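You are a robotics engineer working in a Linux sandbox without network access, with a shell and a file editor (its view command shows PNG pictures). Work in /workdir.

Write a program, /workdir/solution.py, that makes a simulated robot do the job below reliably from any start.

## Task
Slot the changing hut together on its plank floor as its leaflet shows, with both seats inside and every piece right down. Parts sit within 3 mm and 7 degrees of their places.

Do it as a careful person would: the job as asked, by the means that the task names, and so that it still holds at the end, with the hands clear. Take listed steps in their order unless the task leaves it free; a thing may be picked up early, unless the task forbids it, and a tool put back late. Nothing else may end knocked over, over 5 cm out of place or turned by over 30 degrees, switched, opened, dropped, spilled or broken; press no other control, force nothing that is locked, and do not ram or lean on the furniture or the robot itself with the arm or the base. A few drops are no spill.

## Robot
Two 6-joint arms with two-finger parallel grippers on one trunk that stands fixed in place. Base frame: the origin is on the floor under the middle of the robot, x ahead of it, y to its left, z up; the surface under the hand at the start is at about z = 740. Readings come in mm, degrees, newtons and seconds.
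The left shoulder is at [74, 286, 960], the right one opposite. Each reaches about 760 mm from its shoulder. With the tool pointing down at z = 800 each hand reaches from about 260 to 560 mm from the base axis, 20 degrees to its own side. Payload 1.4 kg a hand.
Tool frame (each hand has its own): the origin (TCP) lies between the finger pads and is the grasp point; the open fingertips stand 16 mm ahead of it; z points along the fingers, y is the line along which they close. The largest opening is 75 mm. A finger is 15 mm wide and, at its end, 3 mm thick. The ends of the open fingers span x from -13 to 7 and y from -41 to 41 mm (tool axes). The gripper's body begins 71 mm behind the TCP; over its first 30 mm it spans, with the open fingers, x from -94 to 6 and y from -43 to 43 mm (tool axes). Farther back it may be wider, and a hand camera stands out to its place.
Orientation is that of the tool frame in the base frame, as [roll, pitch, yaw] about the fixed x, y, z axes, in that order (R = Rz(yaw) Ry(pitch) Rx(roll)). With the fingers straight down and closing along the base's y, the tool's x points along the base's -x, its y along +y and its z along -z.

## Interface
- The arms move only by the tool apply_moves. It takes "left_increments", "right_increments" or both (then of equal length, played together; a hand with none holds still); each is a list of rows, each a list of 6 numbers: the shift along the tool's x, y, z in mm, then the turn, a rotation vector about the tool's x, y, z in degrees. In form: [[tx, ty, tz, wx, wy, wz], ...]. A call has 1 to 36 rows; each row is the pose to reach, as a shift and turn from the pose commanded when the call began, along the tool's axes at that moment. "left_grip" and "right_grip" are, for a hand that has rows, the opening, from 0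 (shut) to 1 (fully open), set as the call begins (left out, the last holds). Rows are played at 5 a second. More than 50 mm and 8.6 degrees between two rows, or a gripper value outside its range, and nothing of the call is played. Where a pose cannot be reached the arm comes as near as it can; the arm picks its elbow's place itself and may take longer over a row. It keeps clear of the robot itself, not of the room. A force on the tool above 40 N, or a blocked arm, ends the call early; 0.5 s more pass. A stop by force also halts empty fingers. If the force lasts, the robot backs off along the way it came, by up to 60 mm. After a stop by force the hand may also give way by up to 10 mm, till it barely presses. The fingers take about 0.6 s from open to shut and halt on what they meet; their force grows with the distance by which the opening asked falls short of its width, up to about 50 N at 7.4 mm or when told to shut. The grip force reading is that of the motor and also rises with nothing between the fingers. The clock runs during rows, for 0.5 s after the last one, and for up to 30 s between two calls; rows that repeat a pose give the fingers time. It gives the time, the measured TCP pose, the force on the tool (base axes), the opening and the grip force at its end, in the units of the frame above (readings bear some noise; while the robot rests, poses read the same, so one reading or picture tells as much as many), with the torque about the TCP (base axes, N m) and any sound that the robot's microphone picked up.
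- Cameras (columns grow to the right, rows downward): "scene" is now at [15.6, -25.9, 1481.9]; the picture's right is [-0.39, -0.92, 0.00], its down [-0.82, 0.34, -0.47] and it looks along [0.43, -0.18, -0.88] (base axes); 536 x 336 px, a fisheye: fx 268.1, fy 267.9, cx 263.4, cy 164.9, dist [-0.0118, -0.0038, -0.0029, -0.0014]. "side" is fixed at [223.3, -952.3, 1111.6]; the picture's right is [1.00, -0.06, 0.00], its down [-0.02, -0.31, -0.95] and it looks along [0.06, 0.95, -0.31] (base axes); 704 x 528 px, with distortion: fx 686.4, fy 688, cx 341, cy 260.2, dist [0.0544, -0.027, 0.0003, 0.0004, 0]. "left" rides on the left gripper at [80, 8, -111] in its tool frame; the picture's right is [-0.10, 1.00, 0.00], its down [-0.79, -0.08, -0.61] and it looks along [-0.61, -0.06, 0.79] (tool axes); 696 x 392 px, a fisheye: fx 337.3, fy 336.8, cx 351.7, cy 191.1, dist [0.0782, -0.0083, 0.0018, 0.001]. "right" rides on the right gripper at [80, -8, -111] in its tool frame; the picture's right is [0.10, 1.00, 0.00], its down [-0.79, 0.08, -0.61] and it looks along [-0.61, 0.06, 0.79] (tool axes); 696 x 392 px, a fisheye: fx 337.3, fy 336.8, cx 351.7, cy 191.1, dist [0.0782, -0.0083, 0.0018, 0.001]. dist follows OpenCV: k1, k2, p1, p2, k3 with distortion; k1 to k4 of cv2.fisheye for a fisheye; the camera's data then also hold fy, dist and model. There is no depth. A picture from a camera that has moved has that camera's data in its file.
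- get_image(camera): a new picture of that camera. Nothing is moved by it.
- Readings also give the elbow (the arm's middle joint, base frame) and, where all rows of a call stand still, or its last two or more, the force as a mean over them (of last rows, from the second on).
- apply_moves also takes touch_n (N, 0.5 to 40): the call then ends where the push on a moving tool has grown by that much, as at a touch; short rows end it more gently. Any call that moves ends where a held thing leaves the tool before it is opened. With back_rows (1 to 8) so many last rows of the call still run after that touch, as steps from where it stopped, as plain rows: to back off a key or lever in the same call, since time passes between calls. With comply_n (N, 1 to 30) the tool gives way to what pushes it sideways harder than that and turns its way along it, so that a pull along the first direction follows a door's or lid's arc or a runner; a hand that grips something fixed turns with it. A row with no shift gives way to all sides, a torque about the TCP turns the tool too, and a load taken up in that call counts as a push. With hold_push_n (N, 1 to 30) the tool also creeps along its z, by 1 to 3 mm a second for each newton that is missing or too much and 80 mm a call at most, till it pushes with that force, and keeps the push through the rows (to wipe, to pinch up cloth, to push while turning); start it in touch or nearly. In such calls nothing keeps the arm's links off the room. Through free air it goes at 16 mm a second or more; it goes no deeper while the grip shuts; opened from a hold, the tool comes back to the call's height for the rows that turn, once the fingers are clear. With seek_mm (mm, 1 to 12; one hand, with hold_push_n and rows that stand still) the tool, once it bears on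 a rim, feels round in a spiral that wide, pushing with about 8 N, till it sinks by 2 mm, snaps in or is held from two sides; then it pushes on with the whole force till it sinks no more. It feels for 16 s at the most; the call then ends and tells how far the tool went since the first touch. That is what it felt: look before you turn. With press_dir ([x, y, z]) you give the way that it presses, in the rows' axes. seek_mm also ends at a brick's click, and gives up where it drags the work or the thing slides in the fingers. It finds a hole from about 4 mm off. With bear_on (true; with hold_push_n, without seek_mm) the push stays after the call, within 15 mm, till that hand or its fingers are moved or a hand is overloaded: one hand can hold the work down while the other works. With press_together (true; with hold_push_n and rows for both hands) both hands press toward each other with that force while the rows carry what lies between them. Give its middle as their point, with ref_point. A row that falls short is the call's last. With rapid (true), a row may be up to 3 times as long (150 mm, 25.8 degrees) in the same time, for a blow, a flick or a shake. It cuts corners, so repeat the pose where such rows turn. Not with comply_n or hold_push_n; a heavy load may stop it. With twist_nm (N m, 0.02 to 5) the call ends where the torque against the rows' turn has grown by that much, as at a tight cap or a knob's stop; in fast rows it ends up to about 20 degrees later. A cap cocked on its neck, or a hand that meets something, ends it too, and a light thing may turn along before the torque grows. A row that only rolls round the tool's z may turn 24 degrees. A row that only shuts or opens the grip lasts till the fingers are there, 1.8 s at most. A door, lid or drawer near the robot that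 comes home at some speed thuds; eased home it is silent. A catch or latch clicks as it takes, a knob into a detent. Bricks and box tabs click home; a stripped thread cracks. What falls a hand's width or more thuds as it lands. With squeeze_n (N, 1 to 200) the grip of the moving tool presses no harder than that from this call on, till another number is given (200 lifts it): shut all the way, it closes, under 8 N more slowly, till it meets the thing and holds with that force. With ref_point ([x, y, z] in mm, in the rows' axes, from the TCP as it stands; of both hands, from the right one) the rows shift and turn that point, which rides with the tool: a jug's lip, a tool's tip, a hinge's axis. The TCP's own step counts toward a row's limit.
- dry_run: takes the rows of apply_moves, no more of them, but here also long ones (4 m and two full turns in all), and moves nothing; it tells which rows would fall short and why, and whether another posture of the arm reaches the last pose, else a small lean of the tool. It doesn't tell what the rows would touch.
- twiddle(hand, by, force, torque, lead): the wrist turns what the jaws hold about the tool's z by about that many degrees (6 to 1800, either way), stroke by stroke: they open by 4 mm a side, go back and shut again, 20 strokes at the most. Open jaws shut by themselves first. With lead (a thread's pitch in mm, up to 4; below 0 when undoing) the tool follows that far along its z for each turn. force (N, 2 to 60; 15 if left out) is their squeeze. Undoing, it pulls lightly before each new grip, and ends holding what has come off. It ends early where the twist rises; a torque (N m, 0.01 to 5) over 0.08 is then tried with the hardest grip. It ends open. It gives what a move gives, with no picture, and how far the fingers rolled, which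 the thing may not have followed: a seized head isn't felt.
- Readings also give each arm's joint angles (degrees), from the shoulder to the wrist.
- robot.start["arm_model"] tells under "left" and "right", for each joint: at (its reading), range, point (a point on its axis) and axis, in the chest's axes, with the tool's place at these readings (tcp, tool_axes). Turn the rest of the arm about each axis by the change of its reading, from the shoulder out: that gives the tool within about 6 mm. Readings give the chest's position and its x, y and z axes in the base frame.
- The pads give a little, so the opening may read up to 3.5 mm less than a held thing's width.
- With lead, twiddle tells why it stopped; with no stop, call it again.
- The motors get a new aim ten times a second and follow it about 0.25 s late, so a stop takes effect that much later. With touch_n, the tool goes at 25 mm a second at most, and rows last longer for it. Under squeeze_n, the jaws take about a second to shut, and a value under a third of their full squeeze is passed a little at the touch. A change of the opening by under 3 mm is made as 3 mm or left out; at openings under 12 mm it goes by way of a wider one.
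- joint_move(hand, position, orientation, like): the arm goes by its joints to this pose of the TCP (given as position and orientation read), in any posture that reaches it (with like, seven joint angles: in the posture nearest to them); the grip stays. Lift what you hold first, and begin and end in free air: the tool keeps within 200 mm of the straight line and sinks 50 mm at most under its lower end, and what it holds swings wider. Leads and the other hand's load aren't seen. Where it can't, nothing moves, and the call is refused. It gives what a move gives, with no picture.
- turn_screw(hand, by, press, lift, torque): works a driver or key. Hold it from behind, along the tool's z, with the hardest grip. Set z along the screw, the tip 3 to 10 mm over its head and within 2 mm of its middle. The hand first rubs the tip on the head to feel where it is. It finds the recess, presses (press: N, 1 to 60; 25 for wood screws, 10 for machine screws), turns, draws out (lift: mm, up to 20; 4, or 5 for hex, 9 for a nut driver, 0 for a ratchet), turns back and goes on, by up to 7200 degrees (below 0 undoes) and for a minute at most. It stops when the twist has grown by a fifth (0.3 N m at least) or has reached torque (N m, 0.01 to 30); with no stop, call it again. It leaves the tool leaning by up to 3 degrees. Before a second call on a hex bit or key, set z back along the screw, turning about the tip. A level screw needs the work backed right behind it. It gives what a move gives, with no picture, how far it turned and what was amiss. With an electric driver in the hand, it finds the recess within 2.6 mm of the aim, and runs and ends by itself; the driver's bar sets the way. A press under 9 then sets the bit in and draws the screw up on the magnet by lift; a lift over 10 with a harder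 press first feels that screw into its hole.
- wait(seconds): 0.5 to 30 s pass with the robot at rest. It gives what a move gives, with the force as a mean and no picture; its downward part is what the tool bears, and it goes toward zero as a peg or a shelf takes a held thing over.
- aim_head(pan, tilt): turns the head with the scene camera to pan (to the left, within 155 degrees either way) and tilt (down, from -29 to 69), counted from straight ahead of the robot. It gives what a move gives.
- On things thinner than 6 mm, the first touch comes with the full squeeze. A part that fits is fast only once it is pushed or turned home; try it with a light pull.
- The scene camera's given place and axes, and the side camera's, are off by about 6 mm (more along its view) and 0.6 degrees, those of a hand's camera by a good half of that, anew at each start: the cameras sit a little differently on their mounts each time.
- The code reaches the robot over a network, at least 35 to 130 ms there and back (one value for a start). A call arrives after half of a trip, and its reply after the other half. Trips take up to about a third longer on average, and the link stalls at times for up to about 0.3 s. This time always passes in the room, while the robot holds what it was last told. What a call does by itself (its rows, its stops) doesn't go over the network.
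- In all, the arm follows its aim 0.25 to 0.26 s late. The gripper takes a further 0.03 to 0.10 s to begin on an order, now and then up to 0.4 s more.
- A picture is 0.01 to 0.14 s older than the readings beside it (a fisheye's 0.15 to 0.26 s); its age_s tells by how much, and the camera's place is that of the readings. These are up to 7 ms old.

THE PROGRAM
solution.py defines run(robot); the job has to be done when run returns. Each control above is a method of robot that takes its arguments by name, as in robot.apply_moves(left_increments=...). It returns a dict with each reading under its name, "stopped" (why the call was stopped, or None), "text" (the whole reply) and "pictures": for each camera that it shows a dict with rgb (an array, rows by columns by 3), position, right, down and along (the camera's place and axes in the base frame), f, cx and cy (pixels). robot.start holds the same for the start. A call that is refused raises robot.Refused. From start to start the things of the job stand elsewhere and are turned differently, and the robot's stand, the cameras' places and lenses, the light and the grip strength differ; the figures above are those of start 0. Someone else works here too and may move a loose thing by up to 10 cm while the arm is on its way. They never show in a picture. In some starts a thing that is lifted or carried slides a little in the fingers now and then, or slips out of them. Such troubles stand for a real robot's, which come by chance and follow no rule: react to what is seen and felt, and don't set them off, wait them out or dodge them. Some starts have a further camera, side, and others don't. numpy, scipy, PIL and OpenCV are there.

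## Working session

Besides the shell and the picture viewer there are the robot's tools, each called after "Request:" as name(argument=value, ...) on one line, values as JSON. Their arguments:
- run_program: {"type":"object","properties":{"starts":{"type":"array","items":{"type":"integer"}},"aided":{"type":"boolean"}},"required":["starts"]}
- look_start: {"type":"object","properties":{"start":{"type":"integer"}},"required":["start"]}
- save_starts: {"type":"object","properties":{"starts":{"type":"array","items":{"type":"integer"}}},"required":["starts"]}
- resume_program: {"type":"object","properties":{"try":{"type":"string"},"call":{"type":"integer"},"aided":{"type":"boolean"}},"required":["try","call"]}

Start 0 reads:
time: 0.0
left_position: [268.0, 50.3, 965.0]
left_orientation: [180.0, 0.5, 179.3]
left_wrist_force: [0.6, 0.1, -0.5]
left_wrist_torque: [-0.01, 0.0, 0.02]
left_finger_gap: 75.0
left_grip_force: 0.0
left_joint angles: [44.9, 17.9, 0.0, 87.1, 74.6, 90.3, 44.2]
left_elbow: [132.0, 227.9, 1211.2]
right_position: [307.6, -247.5, 1030.6]
right_orientation: [179.6, 0.1, -179.6]
right_wrist_force: [-0.9, -0.1, -1.1]
right_wrist_torque: [-0.02, -0.02, -0.03]
right_finger_gap: 75.0
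right_grip_force: 0.2
right_joint angles: [10.0, 6.1, 0.0, 86.6, 87.1, 89.6, 9.6]
right_elbow: [106.9, -292.1, 1223.0]
chest position: [0.0, -0.1, 960.0]
chest axes: [[1.0, 0.0, 0.0], [0.0, 1.0, 0.0], [0.0, 0.0, 1.0]]
head pan, tilt: [-22.8, 62.2]
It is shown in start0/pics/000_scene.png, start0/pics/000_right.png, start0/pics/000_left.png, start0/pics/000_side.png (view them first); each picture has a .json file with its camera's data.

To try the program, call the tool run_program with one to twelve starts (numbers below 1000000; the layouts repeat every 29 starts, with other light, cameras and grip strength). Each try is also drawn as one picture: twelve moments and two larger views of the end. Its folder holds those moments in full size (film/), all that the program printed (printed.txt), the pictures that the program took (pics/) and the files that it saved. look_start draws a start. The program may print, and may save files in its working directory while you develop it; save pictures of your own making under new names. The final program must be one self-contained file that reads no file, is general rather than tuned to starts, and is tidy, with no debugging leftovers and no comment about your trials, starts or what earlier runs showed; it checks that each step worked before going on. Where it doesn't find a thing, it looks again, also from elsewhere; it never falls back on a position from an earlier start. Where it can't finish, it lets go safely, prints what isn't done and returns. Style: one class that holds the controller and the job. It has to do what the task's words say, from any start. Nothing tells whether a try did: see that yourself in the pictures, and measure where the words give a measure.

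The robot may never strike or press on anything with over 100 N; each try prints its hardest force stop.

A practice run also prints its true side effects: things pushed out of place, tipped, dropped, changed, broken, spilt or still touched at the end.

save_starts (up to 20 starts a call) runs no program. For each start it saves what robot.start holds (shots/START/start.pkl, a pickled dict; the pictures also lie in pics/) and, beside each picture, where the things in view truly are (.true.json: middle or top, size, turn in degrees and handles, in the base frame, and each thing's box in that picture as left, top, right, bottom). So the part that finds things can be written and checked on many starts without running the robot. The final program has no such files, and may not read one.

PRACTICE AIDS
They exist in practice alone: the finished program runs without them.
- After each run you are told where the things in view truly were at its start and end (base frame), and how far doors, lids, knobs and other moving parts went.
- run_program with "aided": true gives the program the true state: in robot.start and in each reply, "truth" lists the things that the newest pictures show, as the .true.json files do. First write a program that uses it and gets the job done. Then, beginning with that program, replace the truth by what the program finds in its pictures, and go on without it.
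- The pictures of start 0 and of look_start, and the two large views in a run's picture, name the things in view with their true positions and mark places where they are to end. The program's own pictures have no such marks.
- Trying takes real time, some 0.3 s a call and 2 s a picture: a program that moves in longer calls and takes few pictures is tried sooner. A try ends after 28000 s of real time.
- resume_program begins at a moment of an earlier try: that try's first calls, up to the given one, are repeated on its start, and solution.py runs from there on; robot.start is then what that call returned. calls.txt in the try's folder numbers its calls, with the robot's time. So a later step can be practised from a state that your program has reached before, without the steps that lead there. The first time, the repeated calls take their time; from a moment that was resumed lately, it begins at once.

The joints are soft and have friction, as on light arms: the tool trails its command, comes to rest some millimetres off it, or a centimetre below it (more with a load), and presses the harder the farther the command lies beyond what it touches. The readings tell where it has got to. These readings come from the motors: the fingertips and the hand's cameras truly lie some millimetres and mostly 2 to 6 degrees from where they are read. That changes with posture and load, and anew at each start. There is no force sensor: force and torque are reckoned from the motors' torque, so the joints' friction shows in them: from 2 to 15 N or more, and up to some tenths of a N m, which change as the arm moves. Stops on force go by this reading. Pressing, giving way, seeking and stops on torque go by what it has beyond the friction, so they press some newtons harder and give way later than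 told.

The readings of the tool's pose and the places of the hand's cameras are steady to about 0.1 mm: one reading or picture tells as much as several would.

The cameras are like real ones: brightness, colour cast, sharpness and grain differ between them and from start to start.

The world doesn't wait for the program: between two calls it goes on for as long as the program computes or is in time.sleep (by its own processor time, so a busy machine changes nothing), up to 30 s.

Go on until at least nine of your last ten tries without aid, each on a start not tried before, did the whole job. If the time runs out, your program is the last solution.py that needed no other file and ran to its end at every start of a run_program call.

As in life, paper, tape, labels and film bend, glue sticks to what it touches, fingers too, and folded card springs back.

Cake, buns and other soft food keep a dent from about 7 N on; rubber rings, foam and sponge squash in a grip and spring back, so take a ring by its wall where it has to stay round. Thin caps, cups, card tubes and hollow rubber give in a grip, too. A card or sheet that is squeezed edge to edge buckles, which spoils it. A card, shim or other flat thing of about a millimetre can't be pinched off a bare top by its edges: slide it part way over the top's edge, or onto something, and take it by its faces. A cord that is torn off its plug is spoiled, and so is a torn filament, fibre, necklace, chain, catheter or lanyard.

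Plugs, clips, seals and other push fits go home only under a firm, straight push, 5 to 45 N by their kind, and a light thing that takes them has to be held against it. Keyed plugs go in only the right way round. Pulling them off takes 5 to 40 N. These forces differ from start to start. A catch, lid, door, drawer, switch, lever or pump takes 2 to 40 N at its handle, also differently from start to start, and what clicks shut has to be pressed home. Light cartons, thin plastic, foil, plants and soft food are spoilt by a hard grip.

```bash
cd /workdir && ls -laR . | head -60 && cat start0/pics/*.json; nproc; free -g; python3 -c "import cv2, scipy, numpy; print(cv2.__version__, scipy.__version__, numpy.__version__)"; pip list 2>/dev/null
```

```text
.:
total 16
drwxr-xr-x  4 agent agent 4096 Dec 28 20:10 .
drwxr-xr-x 22 root  root  4096 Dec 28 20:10 ..
drwxr-xr-x  2 agent agent 4096 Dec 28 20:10 pics
drwxr-xr-x  3 agent agent 4096 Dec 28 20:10 start0

./pics:
total 8
drwxr-xr-x 2 agent agent 4096 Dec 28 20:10 .
drwxr-xr-x 4 agent agent 4096 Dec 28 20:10 ..

./start0:
total 12
drwxr-xr-x 3 agent agent 4096 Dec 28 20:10 .
drwxr-xr-x 4 agent agent 4096 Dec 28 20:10 ..
drwxr-xr-x 2 agent agent 4096 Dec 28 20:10 pics

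./start0/pics:
total 1688
drwxr-xr-x 2 agent agent   4096 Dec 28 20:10 .
drwxr-xr-x 3 agent agent   4096 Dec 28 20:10 ..
-rw-r--r-- 1 agent agent    270 Jan  1  1970 000_left.json
-rw-r--r-- 1 agent agent 441606 Jan  1  1970 000_left.png
-rw-r--r-- 1 agent agent    270 Jan  1  1970 000_right.json
-rw-r--r-- 1 agent agent 406759 Jan  1  1970 000_right.png
-rw-r--r-- 1 agent agent    275 Jan  1  1970 000_scene.json
-rw-r--r-- 1 agent agent 274421 Jan  1  1970 000_scene.png
-rw-r--r-- 1 agent agent    273 Jan  1  1970 000_side.json
-rw-r--r-- 1 agent agent 576207 Jan  1  1970 000_side.png
{"position": [185.6, 59.6, 1076.0], "right": [0.1113, 0.9938, 0.0008], "down": [0.7814, -0.0881, 0.6178], "along": [0.614, -0.0682, -0.7864], "f": 337.3, "cx": 351.7, "cy": 191.1, "fy": 336.8, "dist": [0.0782, -0.0083, 0.0018, 0.001], "model": "fisheye", "age_s": 0.165}{"position": [227.7, -256.8, 1141.5], "right": [-0.103, 0.9947, 0.008], "down": [0.7859, 0.0764, 0.6135], "along": [0.6097, 0.0695, -0.7896], "f": 337.3, "cx": 351.7, "cy": 191.1, "fy": 336.8, "dist": [0.0782, -0.0083, 0.0018, 0.001], "model": "fisheye", "age_s": 0.179}{"position": [15.6, -25.9, 1481.9], "right": [-0.3876, -0.9218, 0.0], "down": [-0.8155, 0.3429, -0.4662], "along": [0.4298, -0.1807, -0.8847], "f": 268.1, "cx": 263.4, "cy": 164.9, "fy": 267.9, "dist": [-0.0118, -0.0038, -0.0029, -0.0014], "model": "fisheye", "age_s": 0.248}{"position": [223.3, -952.3, 1111.6], "right": [0.998, -0.0626, 0.0], "down": [-0.0195, -0.3108, -0.9503], "along": [0.0594, 0.9484, -0.3114], "f": 686.4, "cx": 341.0, "cy": 260.2, "fy": 688.0, "dist": [0.0544, -0.027, 0.0003, 0.0004, 0], "model": "radial", "age_s": 0.113}2
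               total        used        free      shared  buff/cache   available
Mem:               3           0           3           0           0           3
Swap:              0           0           0
4.12.0 1.16.1 2.3.5
```

View /workdir/start0/pics/000_scene.png

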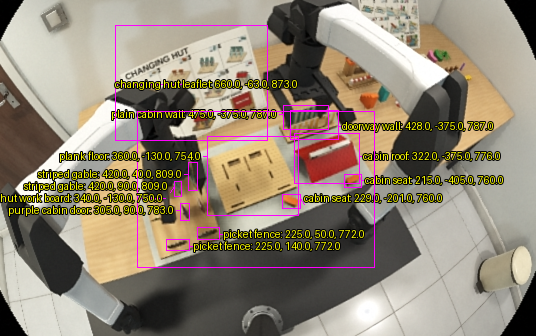

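View /workdir/start0/pics/000_right.png

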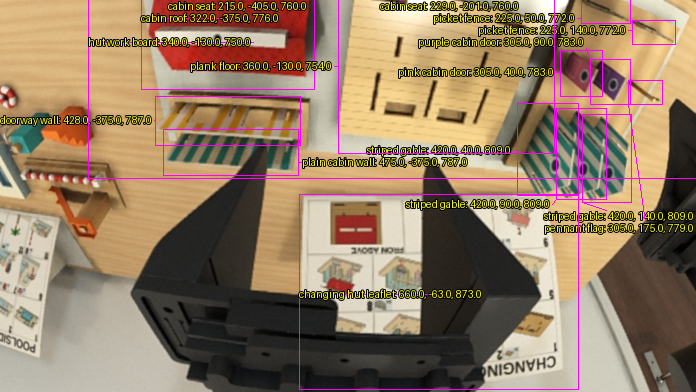

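View /workdir/start0/pics/000_left.png

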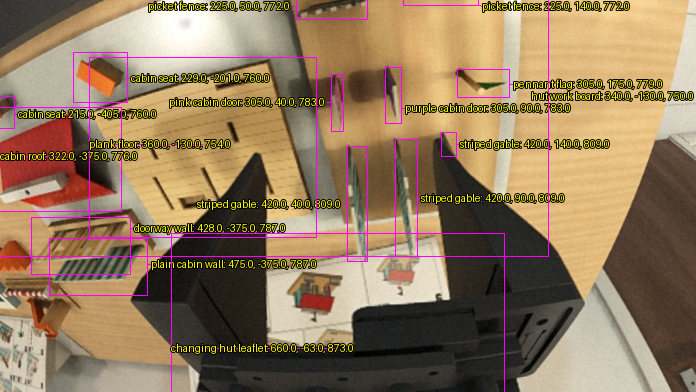

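View /workdir/start0/pics/000_side.png

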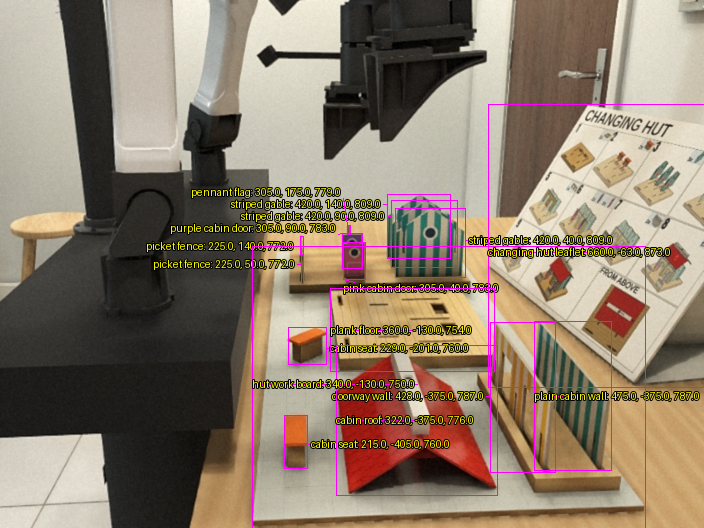

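Request:
save_starts(starts=[0,1,2,3,4,5,6,7,8,9,10,11,12,13,14,15,16,17,18,19])

```text
shots/0: start.pkl, pics/000_scene.true.json, pics/000_right.true.json, pics/000_left.true.json, pics/000_side.true.json
shots/1: start.pkl, pics/000_scene.true.json, pics/000_right.true.json, pics/000_left.true.json, pics/000_side.true.json
shots/2: start.pkl, pics/000_scene.true.json, pics/000_right.true.json, pics/000_left.true.json, pics/000_side.true.json
shots/3: start.pkl, pics/000_scene.true.json, pics/000_right.true.json, pics/000_left.true.json, pics/000_side.true.json
shots/4: start.pkl, pics/000_scene.true.json, pics/000_right.true.json, pics/000_left.true.json, pics/000_side.true.json
shots/5: start.pkl, pics/000_scene.true.json, pics/000_right.true.json, pics/000_left.true.json, pics/000_side.true.json
shots/6: start.pkl, pics/000_scene.true.json, pics/000_right.true.json, pics/000_left.true.json, pics/000_side.true.json
shots/7: start.pkl, pics/000_scene.true.json, pics/000_right.true.json, pics/000_left.true.json, pics/000_side.true.json
shots/8: start.pkl, pics/000_scene.true.json, pics/000_right.true.json, pics/000_left.true.json, pics/000_side.true.json
shots/9: start.pkl, pics/000_scene.true.json, pics/000_right.true.json, pics/000_left.true.json, pics/000_side.true.json
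shots/10: start.pkl, pics/000_scene.true.json, pics/000_right.true.json, pics/000_left.true.json, pics/000_side.true.json
shots/11: start.pkl, pics/000_scene.true.json, pics/000_right.true.json, pics/000_left.true.json, pics/000_side.true.json
shots/12: start.pkl, pics/000_scene.true.json, pics/000_right.true.json, pics/000_left.true.json, pics/000_side.true.json
shots/13: start.pkl, pics/000_scene.true.json, pics/000_right.true.json, pics/000_left.true.json, pics/000_side.true.json
shots/14: start.pkl, pics/000_scene.true.json, pics/000_right.true.json, pics/000_left.true.json, pics/000_side.true.json
shots/15: start.pkl, pics/000_scene.true.json, pics/000_right.true.json, pics/000_left.true.json, pics/000_side.true.json
shots/16: start.pkl, pics/000_scene.true.json, pics/000_right.true.json, pics/000_left.true.json, pics/000_side.true.json
shots/17: start.pkl, pics/000_scene.true.json, pics/000_right.true.json, pics/000_left.true.json, pics/000_side.true.json
shots/18: start.pkl, pics/000_scene.true.json, pics/000_right.true.json, pics/000_left.true.json, pics/000_side.true.json
shots/19: start.pkl, pics/000_scene.true.json, pics/000_right.true.json, pics/000_left.true.json, pics/000_side.true.json
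```

Request:
save_starts(starts=[20,21,22,23,24,25,26,27,28])

```text
shots/20: start.pkl, pics/000_scene.true.json, pics/000_right.true.json, pics/000_left.true.json, pics/000_side.true.json
shots/21: start.pkl, pics/000_scene.true.json, pics/000_right.true.json, pics/000_left.true.json, pics/000_side.true.json
shots/22: start.pkl, pics/000_scene.true.json, pics/000_right.true.json, pics/000_left.true.json, pics/000_side.true.json
shots/23: start.pkl, pics/000_scene.true.json, pics/000_right.true.json, pics/000_left.true.json, pics/000_side.true.json
shots/24: start.pkl, pics/000_scene.true.json, pics/000_right.true.json, pics/000_left.true.json, pics/000_side.true.json
shots/25: start.pkl, pics/000_scene.true.json, pics/000_right.true.json, pics/000_left.true.json, pics/000_side.true.json
shots/26: start.pkl, pics/000_scene.true.json, pics/000_right.true.json, pics/000_left.true.json, pics/000_side.true.json
shots/27: start.pkl, pics/000_scene.true.json, pics/000_right.true.json, pics/000_left.true.json, pics/000_side.true.json
shots/28: start.pkl, pics/000_scene.true.json, pics/000_right.true.json, pics/000_left.true.json, pics/000_side.true.json
```

```bash
cd /workdir && ls shots/0/pics; cat shots/0/pics/000_scene.true.json; echo; python3 -c "
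import pickle
d=pickle.load(open('shots/0/start.pkl','rb'))
for k,v in d.items():
    if k=='pictures':
        for c,p in v.items(): print(c,{a:(b.shape if a=='rgb' else b) for a,b in p.items()})
    else: print(k,':',v)
"
```

```text
000_left.json
000_left.png
000_left.true.json
000_right.json
000_right.png
000_right.true.json
000_scene.json
000_scene.png
000_scene.true.json
000_side.json
000_side.png
000_side.true.json
{"time_s": 0.0, "things": [{"name": "cabin seat", "centre": [229.0, -201.0, 760.0], "size": [46.0, 20.0, 29.0], "yaw": -138.0, "tilt": 0, "foot_top_z": [746.0, 775.0], "box": [282, 194, 300, 208]}, {"name": "cabin seat", "centre": [215.0, -405.0, 760.0], "size": [46.0, 20.0, 29.0], "yaw": -90.0, "tilt": 0, "foot_top_z": [746.0, 775.0], "box": [344, 174, 361, 187]}, {"name": "striped gable", "centre": [420.0, 40.0, 809.0], "size": [104.0, 3.0, 118.0], "yaw": 0.0, "tilt": 0, "foot_top_z": [750.0, 868.0], "box": [188, 162, 197, 190]}, {"name": "striped gable", "centre": [420.0, 90.0, 809.0], "size": [104.0, 3.0, 118.0], "yaw": 0.0, "tilt": 0, "foot_top_z": [750.0, 868.0], "box": [174, 181, 181, 196]}, {"name": "striped gable", "centre": [420.0, 140.0, 809.0], "size": [104.0, 3.0, 118.0], "yaw": 0.0, "tilt": 0, "foot_top_z": [750.0, 868.0]}, {"name": "plain cabin wall", "centre": [475.0, -375.0, 787.0], "size": [166.0, 3.0, 76.0], "yaw": -90.0, "tilt": 0, "foot_top_z": [749.0, 825.0], "box": [283, 105, 328, 129]}, {"name": "doorway wall", "centre": [428.0, -375.0, 787.0], "size": [166.0, 3.0, 76.0], "yaw": -90.0, "tilt": 0, "foot_top_z": [749.0, 825.0], "box": [290, 110, 338, 139]}, {"name": "pink cabin door", "centre": [305.0, 40.0, 783.0], "size": [32.0, 3.0, 66.0], "yaw": 0.0, "tilt": 0, "foot_top_z": [750.0, 816.0]}, {"name": "purple cabin door", "centre":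 [305.0, 90.0, 783.0], "size": [32.0, 3.0, 66.0], "yaw": 0.0, "tilt": 0, "foot_top_z": [750.0, 816.0], "box": [180, 203, 189, 220]}, {"name": "picket fence", "centre": [225.0, 50.0, 772.0], "size": [56.0, 3.0, 44.0], "yaw": -90.0, "tilt": 0, "foot_top_z": [750.0, 794.0], "box": [197, 227, 219, 239]}, {"name": "picket fence", "centre": [225.0, 140.0, 772.0], "size": [56.0, 3.0, 44.0], "yaw": -90.0, "tilt": 0, "foot_top_z": [750.0, 794.0], "box": [166, 239, 189, 250]}, {"name": "cabin roof", "centre": [322.0, -375.0, 776.0], "size": [176.0, 126.0, 61.0], "yaw": -90.0, "tilt": 0, "foot_top_z": [746.0, 807.0], "box": [294, 133, 359, 183]}, {"name": "pennant flag", "centre": [305.0, 175.0, 779.0], "size": [33.0, 6.0, 62.0], "yaw": 90.0, "tilt": 4, "foot_top_z": [747.0, 811.0]}, {"name": "hut work board", "centre": [340.0, -130.0, 750.0], "size": [720.0, 320.0, 20.0], "yaw": -90.0, "tilt": 0, "foot_top_z": [740.0, 760.0], "box": [137, 111, 374, 267]}, {"name": "plank floor", "centre": [360.0, -130.0, 754.0], "size": [220.0, 190.0, 16.0], "yaw": -90.0, "tilt": 0, "foot_top_z": [746.0, 762.0], "box": [207, 136, 298, 215]}, {"name": "changing hut leaflet", "centre": [660.0, -63.0, 873.0], "size": [420.0, 193.0, 265.0], "yaw": -83.0, "tilt": 0, "foot_top_z": [740.0, 1005.0], "box": [115, 25, 267, 140]}]}
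stopped : None
text : time: 0.0
left_position: [268.0, 50.3, 965.0]
left_orientation: [180.0, 0.5, 179.3]
left_wrist_force: [0.6, 0.1, -0.5]
left_wrist_torque: [-0.01, 0.0, 0.02]
left_finger_gap: 75.0
left_grip_force: 0.0
left_joint angles: [44.9, 17.9, 0.0, 87.1, 74.6, 90.3, 44.2]
left_elbow: [132.0, 227.9, 1211.2]
right_position: [307.6, -247.5, 1030.6]
right_orientation: [179.6, 0.1, -179.6]
right_wrist_force: [-0.9, -0.1, -1.1]
right_wrist_torque: [-0.02, -0.02, -0.03]
right_finger_gap: 75.0
right_grip_force: 0.2
right_joint angles: [10.0, 6.1, 0.0, 86.6, 87.1, 89.6, 9.6]
right_elbow: [106.9, -292.1, 1223.0]
chest position: [0.0, -0.1, 960.0]
chest axes: [[1.0, 0.0, 0.0], [0.0, 1.0, 0.0], [0.0, 0.0, 1.0]]
head pan, tilt: [-22.8, 62.2]
time : 0.0
left_position : [268.0, 50.3, 965.0]
left_orientation : [180.0, 0.5, 179.3]
left_wrist_force : [0.6, 0.1, -0.5]
left_wrist_torque : [-0.01, 0.0, 0.02]
left_finger_gap : 75.0
left_grip_force : 0.0
left_joint angles : [44.9, 17.9, 0.0, 87.1, 74.6, 90.3, 44.2]
left_elbow : [132.0, 227.9, 1211.2]
right_position : [307.6, -247.5, 1030.6]
right_orientation : [179.6, 0.1, -179.6]
right_wrist_force : [-0.9, -0.1, -1.1]
right_wrist_torque : [-0.02, -0.02, -0.03]
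right_finger_gap : 75.0
right_grip_force : 0.2
right_joint angles : [10.0, 6.1, 0.0, 86.6, 87.1, 89.6, 9.6]
right_elbow : [106.9, -292.1, 1223.0]
chest position : [0.0, -0.1, 960.0]
chest axes : [[1.0, 0.0, 0.0], [0.0, 1.0, 0.0], [0.0, 0.0, 1.0]]
head pan, tilt : [-22.8, 62.2]
scene {'position': array([  15.6,  -25.9, 1481.9]), 'right': array([-0.3876, -0.9218,  0.    ]), 'down': array([-0.8155,  0.3429, -0.4662]), 'along': array([ 0.4298, -0.1807, -0.8847]), 'f': 268.1, 'cx': 263.4, 'cy': 164.9, 'fy': 267.9, 'dist': array([-0.0118, -0.0038, -0.0029, -0.0014]), 'model': 'fisheye', 'age_s': 0.248, 'rgb': (336, 536, 3)}
right {'position': array([ 227.7, -256.8, 1141.5]), 'right': array([-0.103 ,  0.9947,  0.008 ]), 'down': array([0.7859, 0.0764, 0.6135]), 'along': array([ 0.6097,  0.0695, -0.7896]), 'f': 337.3, 'cx': 351.7, 'cy': 191.1, 'fy': 336.8, 'dist': array([ 0.0782, -0.0083,  0.0018,  0.001 ]), 'model': 'fisheye', 'age_s': 0.179, 'rgb': (392, 696, 3)}
left {'position': array([ 185.6,   59.6, 1076. ]), 'right': array([1.113e-01, 9.938e-01, 8.000e-04]), 'down': array([ 0.7814, -0.0881,  0.6178]), 'along': array([ 0.614 , -0.0682, -0.7864]), 'f': 337.3, 'cx': 351.7, 'cy': 191.1, 'fy': 336.8, 'dist': array([ 0.0782, -0.0083,  0.0018,  0.001 ]), 'model': 'fisheye', 'age_s': 0.165, 'rgb': (392, 696, 3)}
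side {'position': array([ 223.3, -952.3, 1111.6]), 'right': array([ 0.998 , -0.0626,  0.    ]), 'down': array([-0.0195, -0.3108, -0.9503]), 'along': array([ 0.0594,  0.9484, -0.3114]), 'f': 686.4, 'cx': 341.0, 'cy': 260.2, 'fy': 688.0, 'dist': array([ 0.0544, -0.027 ,  0.0003,  0.0004,  0.    ]), 'model': 'radial', 'age_s': 0.113, 'rgb': (528, 704, 3)}
arm_model : {'left': {'at': [44.93, 17.93, 0.0, 87.06, 74.63, 90.31, 44.21], 'range': [[-148.0, 173.0], [-88.0, 118.0], [0.0, 0.0], [2.0, 175.0], [-88.0, 88.0], [2.0, 178.0], [-118.0, 118.0]], 'point': [[60.0, 300.0, -40.9], [74.1, 285.9, 0.0], [74.1, 285.9, 0.0], [131.7, 228.4, 251.2], [310.2, 50.4, 245.8], [338.6, 22.1, 172.0], [310.9, 50.0, 136.5]], 'axis': [[0.0, 0.0, -1.0], [0.7062, 0.708, 0.0], [0.0, 0.0, 0.0], [0.7062, 0.708, 0.0], [0.7062, 0.708, 0.0], [0.708, -0.7062, 0.0065], [-0.0084, 0.0008, 1.0]], 'slides': [False, False, False, False, False, False, False], 'tcp': [268.0, 50.4, 5.1], 'tool_axes': [[-0.9999, 0.0126, -0.0084], [0.0126, 0.9999, -0.0007], [0.0084, -0.0008, -1.0]]}, 'right': {'at': [10.02, 6.1, 0.0, 86.57, 87.13, 89.6, 9.61], 'range': [[-148.0, 173.0], [-88.0, 118.0], [0.0, 0.0], [2.0, 175.0], [-88.0, 88.0], [2.0, 178.0], [-118.0, 118.0]], 'point': [[60.0, -300.0, -40.9], [79.7, -296.5, 0.0], [79.7, -296.5, 0.0], [107.3, -291.6, 262.5], [351.1, -248.5, 311.0], [390.2, -241.6, 237.2], [351.4, -248.3, 201.7]], 'axis': [[0.0, 0.0, 1.0], [-0.174, 0.9847, 0.0], [0.0, 0.0, 0.0], [-0.174, 0.9847, 0.0], [-0.174, 0.9847, 0.0], [-0.9847, -0.174, -0.0034], [0.0022, 0.0075, -1.0]], 'slides': [False, False, False, False, False, False, False], 'tcp': [307.7, -247.6, 70.6], 'tool_axes': [[-1.0, -0.0072, -0.0022], [-0.0072, 0.9999, 0.0075], [0.0022, 0.0075, -1.0]]}}
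```

```bash
cd /workdir && python3 -c "
import cv2
for c in ['side','scene','left','right']:
    im=cv2.imread('shots/0/pics/000_%s.png'%c)
    cv2.imwrite('/tmp/%s.png'%c,cv2.resize(im,None,fx=2.4,fy=2.4,interpolation=cv2.INTER_CUBIC))
"
```

```text
(no output)
```

View /tmp/side.png

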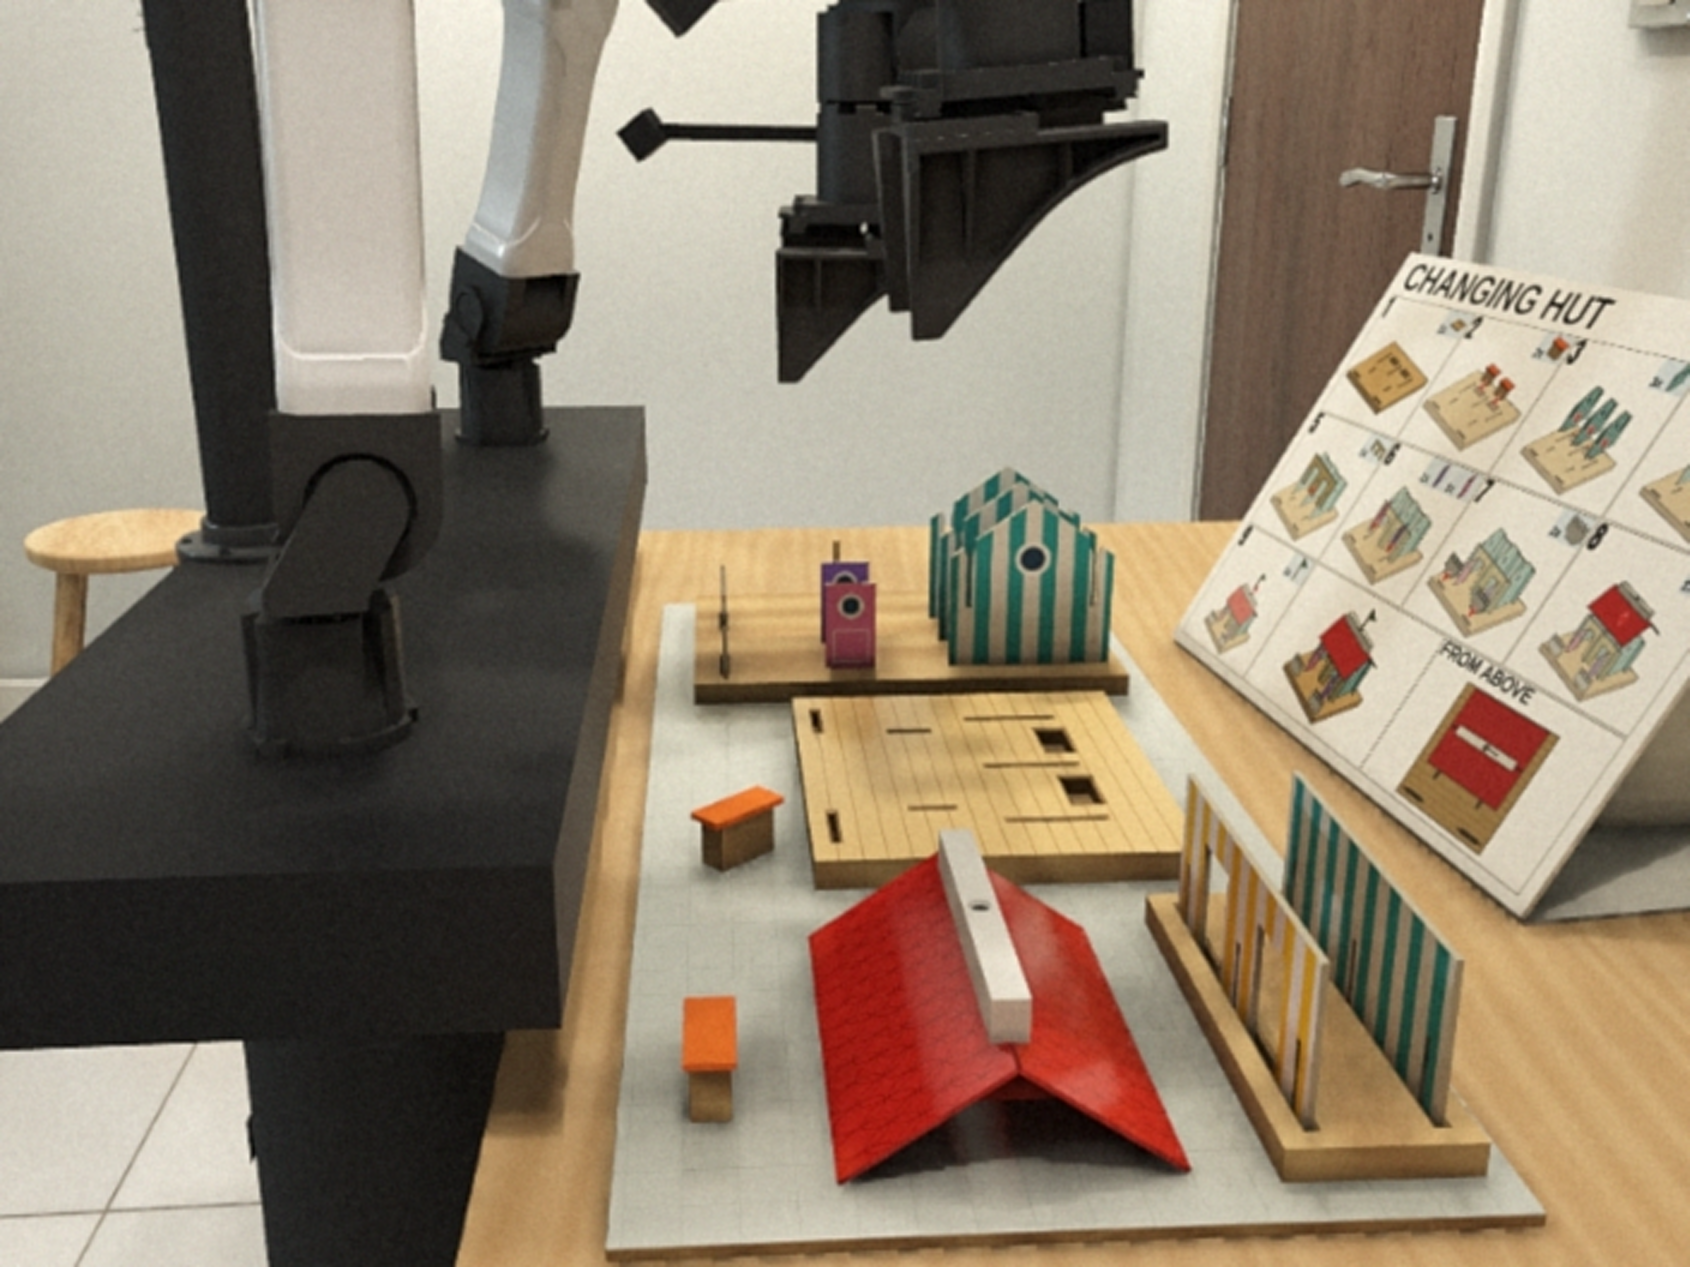

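```bash
cd /workdir && python3 -c "
import json,glob,pickle,numpy as np
for s in range(29):
    th={}
    for f in glob.glob('shots/%d/pics/*.true.json'%s):
        for t in json.load(open(f))['things']:
            th[(t['name'],tuple(t['centre']))]=t
    d=pickle.load(open('shots/%d/start.pkl'%s,'rb'))
    print('--',s,list(d['pictures']),d['left_position'],d['right_position'],d['head pan, tilt'],d['chest position'])
    fl=[t for t in th.values() if t['name']=='plank floor'][0]
    a=np.radians(fl['yaw']+90);R=np.array([[np.cos(a),np.sin(a)],[-np.sin(a),np.cos(a)]])
    print('   floor',fl['centre'],fl['yaw'],fl['size'])
    o=[]
    for k in sorted(th):
        t=th[k]
        if t['name']=='plank floor':continue
        p=R@(np.array(t['centre'][:2])-fl['centre'][:2])
        o.append('%s(%.0f,%.0f,%.0f|%.0f)'%(''.join(w[:3] for w in t['name'].split()[-2:]),p[0],p[1],t['centre'][2]-fl['centre'][2],t['yaw']-fl['yaw']-90))
    print('   ',' '.join(o))
"
```

```text
-- 0 ['scene', 'right', 'left', 'side'] [268.0, 50.3, 965.0] [307.6, -247.5, 1030.6] [-22.8, 62.2] [0.0, -0.1, 960.0]
   floor [360.0, -130.0, 754.0] -90.0 [220.0, 190.0, 16.0]
    cabroo(-38,-245,22|-90) cabsea(-145,-275,6|-90) cabsea(-131,-71,6|-138) hutlea(300,67,119|-83) doowal(68,-245,33|-90) worboa(-20,0,-4|-90) penfla(-55,305,25|90) picfen(-135,180,18|-90) picfen(-135,270,18|-90) cabdoo(-55,170,29|0) cabwal(115,-245,33|-90) cabdoo(-55,220,29|0) strgab(60,170,55|0) strgab(60,220,55|0) strgab(60,270,55|0)
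-- 1 ['scene', 'right', 'left', 'side'] [275.5, 443.3, 960.4] [301.2, -140.1, 963.0] [-8.4, 57.6] [-0.0, 0.0, 960.2]
   floor [510.0, -80.0, 754.0] -90.0 [220.0, 190.0, 16.0]
    cabroo(-27,-359,22|-86) cabsea(-176,-359,6|-97) cabsea(-151,-227,6|157) doowal(68,-245,33|-90) worboa(-20,0,-4|-90) penfla(-55,305,25|90) picfen(-135,180,18|-90) picfen(-135,270,18|-90) cabdoo(-55,170,29|0) cabwal(115,-245,33|-90) cabdoo(-55,220,29|0) strgab(60,170,55|0) strgab(60,220,55|0) strgab(60,270,55|0)
-- 2 ['scene', 'right', 'left', 'side'] [318.1, 96.4, 964.5] [307.5, -127.8, 985.3] [2.8, 61.5] [0.0, -0.0, 960.0]
   floor [410.0, -80.0, 754.0] -90.0 [220.0, 190.0, 16.0]
    cabroo(-38,-245,22|-90) cabsea(-176,-161,6|50) cabsea(-143,-255,6|66) hutlea(303,-88,119|-93) doowal(68,-245,33|-90) worboa(-20,0,-4|-90) penfla(-55,305,25|90) picfen(-135,180,18|-90) picfen(-135,270,18|-90) cabdoo(-55,170,29|0) cabwal(115,-245,33|-90) cabdoo(-55,220,29|0) strgab(60,170,55|0) strgab(60,220,55|0) strgab(60,270,55|0)
-- 3 ['scene', 'right', 'left', 'side'] [256.0, 467.9, 961.2] [309.0, -121.0, 964.1] [-20.1, 68.8] [-0.1, -0.4, 959.9]
   floor [510.0, -30.0, 754.0] -90.0 [220.0, 190.0, 16.0]
    cabroo(-38,-245,22|-90) cabsea(-174,-193,6|-64) cabsea(-167,-335,6|106) doowal(68,-245,33|-90) worboa(-20,0,-4|-90) penfla(-55,305,25|90) picfen(-135,180,18|-90) picfen(-135,270,18|-90) cabdoo(-55,170,29|0) cabwal(115,-245,33|-90) cabdoo(-55,220,29|0) strgab(60,170,55|0) strgab(60,220,55|0) strgab(60,270,55|0)
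-- 4 ['scene', 'right', 'left', 'side'] [310.5, 117.5, 1000.8] [288.0, -167.1, 994.1] [-30.2, 51.4] [0.1, 0.0, 959.8]
   floor [360.0, -80.0, 754.0] -90.0 [220.0, 190.0, 16.0]
    cabroo(-29,-260,22|-94) cabsea(-170,-164,6|71) cabsea(-168,-261,6|103) hutlea(275,-112,119|-96) doowal(68,-245,33|-90) worboa(-20,0,-4|-90) penfla(-55,305,25|90) picfen(-135,180,18|-90) picfen(-135,270,18|-90) cabdoo(-55,170,29|0) cabwal(115,-245,33|-90) cabdoo(-55,220,29|0) strgab(60,170,55|0) strgab(60,220,55|0) strgab(60,270,55|0)
-- 5 ['scene', 'right', 'left', 'side'] [270.1, 38.8, 965.0] [326.3, -220.5, 963.0] [-29.2, 50.9] [-0.2, -0.2, 959.9]
   floor [360.0, -130.0, 754.0] -90.0 [220.0, 190.0, 16.0]
    cabroo(-38,-245,22|-90) cabsea(-145,-275,6|-90) cabsea(-141,-94,6|-148) hutlea(307,-72,119|-79) doowal(68,-245,33|-90) worboa(-20,0,-4|-90) penfla(-55,305,25|90) picfen(-135,180,18|-90) picfen(-135,270,18|-90) cabdoo(-55,170,29|0) cabwal(115,-245,33|-90) cabdoo(-55,220,29|0) strgab(60,170,55|0) strgab(60,220,55|0) strgab(60,270,55|0)
-- 6 ['scene', 'right', 'left', 'side'] [336.2, 208.4, 962.8] [265.0, -58.0, 962.6] [26.4, 68.8] [-0.2, 0.0, 960.0]
   floor [360.0, 20.0, 754.0] -90.0 [220.0, 190.0, 16.0]
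    cabroo(-113,-303,22|-92) cabsea(-157,-160,6|-94) cabsea(-148,-90,6|52) hutlea(323,-72,119|-102) doowal(68,-245,33|-90) worboa(-20,0,-4|-90) penfla(-55,305,25|90) picfen(-135,180,18|-90) picfen(-135,270,18|-90) cabdoo(-55,170,29|0) cabwal(115,-245,33|-90) cabdoo(-55,220,29|0) strgab(60,170,55|0) strgab(60,220,55|0) strgab(60,270,55|0)
-- 7 ['scene', 'right', 'left', 'side'] [255.4, 90.2, 1007.7] [299.9, -141.1, 963.5] [-8.0, 68.8] [-0.0, -0.1, 960.0]
   floor [360.0, -30.0, 754.0] -90.0 [220.0, 190.0, 16.0]
    cabroo(-38,-245,22|-90) cabsea(-192,-374,0|-85) cabsea(-138,-274,6|101) hutlea(315,60,119|-79) doowal(68,-245,33|-90) worboa(-20,0,-4|-90) penfla(-55,305,25|90) picfen(-135,180,18|-90) picfen(-135,270,18|-90) cabdoo(-55,170,29|0) cabwal(115,-245,33|-90) cabdoo(-55,220,29|0) strgab(60,170,55|0) strgab(60,220,55|0) strgab(60,270,55|0)
-- 8 ['scene', 'right', 'left', 'side'] [281.8, 277.5, 963.2] [268.7, -32.1, 963.3] [-2.0, 51.9] [-0.0, 0.1, 960.2]
   floor [360.0, 70.0, 754.0] -90.0 [220.0, 190.0, 16.0]
    cabroo(-38,-245,22|-90) cabsea(-144,-384,-5|-14) cabsea(-137,-251,6|177) hutlea(318,-57,119|-78) doowal(68,-245,33|-90) worboa(-20,0,-4|-90) penfla(-55,305,25|90) picfen(-135,180,18|-90) picfen(-135,270,18|-90) cabdoo(-55,170,29|0) cabwal(115,-245,33|-90) cabdoo(-55,220,29|0) strgab(60,170,55|0) strgab(60,220,55|0) strgab(60,270,55|0)
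-- 9 ['scene', 'right', 'left', 'side'] [310.9, 113.3, 964.1] [367.4, -242.5, 963.2] [-21.4, 57.1] [-0.0, 0.1, 960.1]
   floor [410.0, -80.0, 754.0] -90.0 [220.0, 190.0, 16.0]
    cabroo(-38,-245,22|-90) cabsea(-197,-177,-5|82) cabsea(-175,-328,6|-16) hutlea(266,-4,119|-87) doowal(68,-245,33|-90) worboa(-20,0,-4|-90) penfla(-55,305,25|90) picfen(-135,180,18|-90) picfen(-135,270,18|-90) cabdoo(-55,170,29|0) cabwal(115,-245,33|-90) cabdoo(-55,220,29|0) strgab(60,170,55|0) strgab(60,220,55|0) strgab(60,270,55|0)
-- 10 ['scene', 'right', 'left', 'side'] [289.4, 417.5, 959.4] [224.0, -500.6, 962.4] [-39.4, 66.5] [0.1, -0.2, 960.0]Traceback (most recent call last):
  File "<string>", line 10, in <module>
    fl=[t for t in th.values() if t['name']=='plank floor'][0]
       ~~~~~~~~~~~~~~~~~~~~~~~~~~~~~~~~~~~~~~~~~~~~~~~~~~~~^^^
IndexError: list index out of range
```

```bash
cd /workdir && python3 -c "
import cv2,numpy as np
ims=[cv2.resize(cv2.imread('shots/%d/pics/000_scene.png'%s),(536,336)) for s in range(12)]
cv2.imwrite('/tmp/m.png',np.vstack([np.hstack(ims[i*3:i*3+3]) for i in range(4)]))
"
```

```text
(no output)
```

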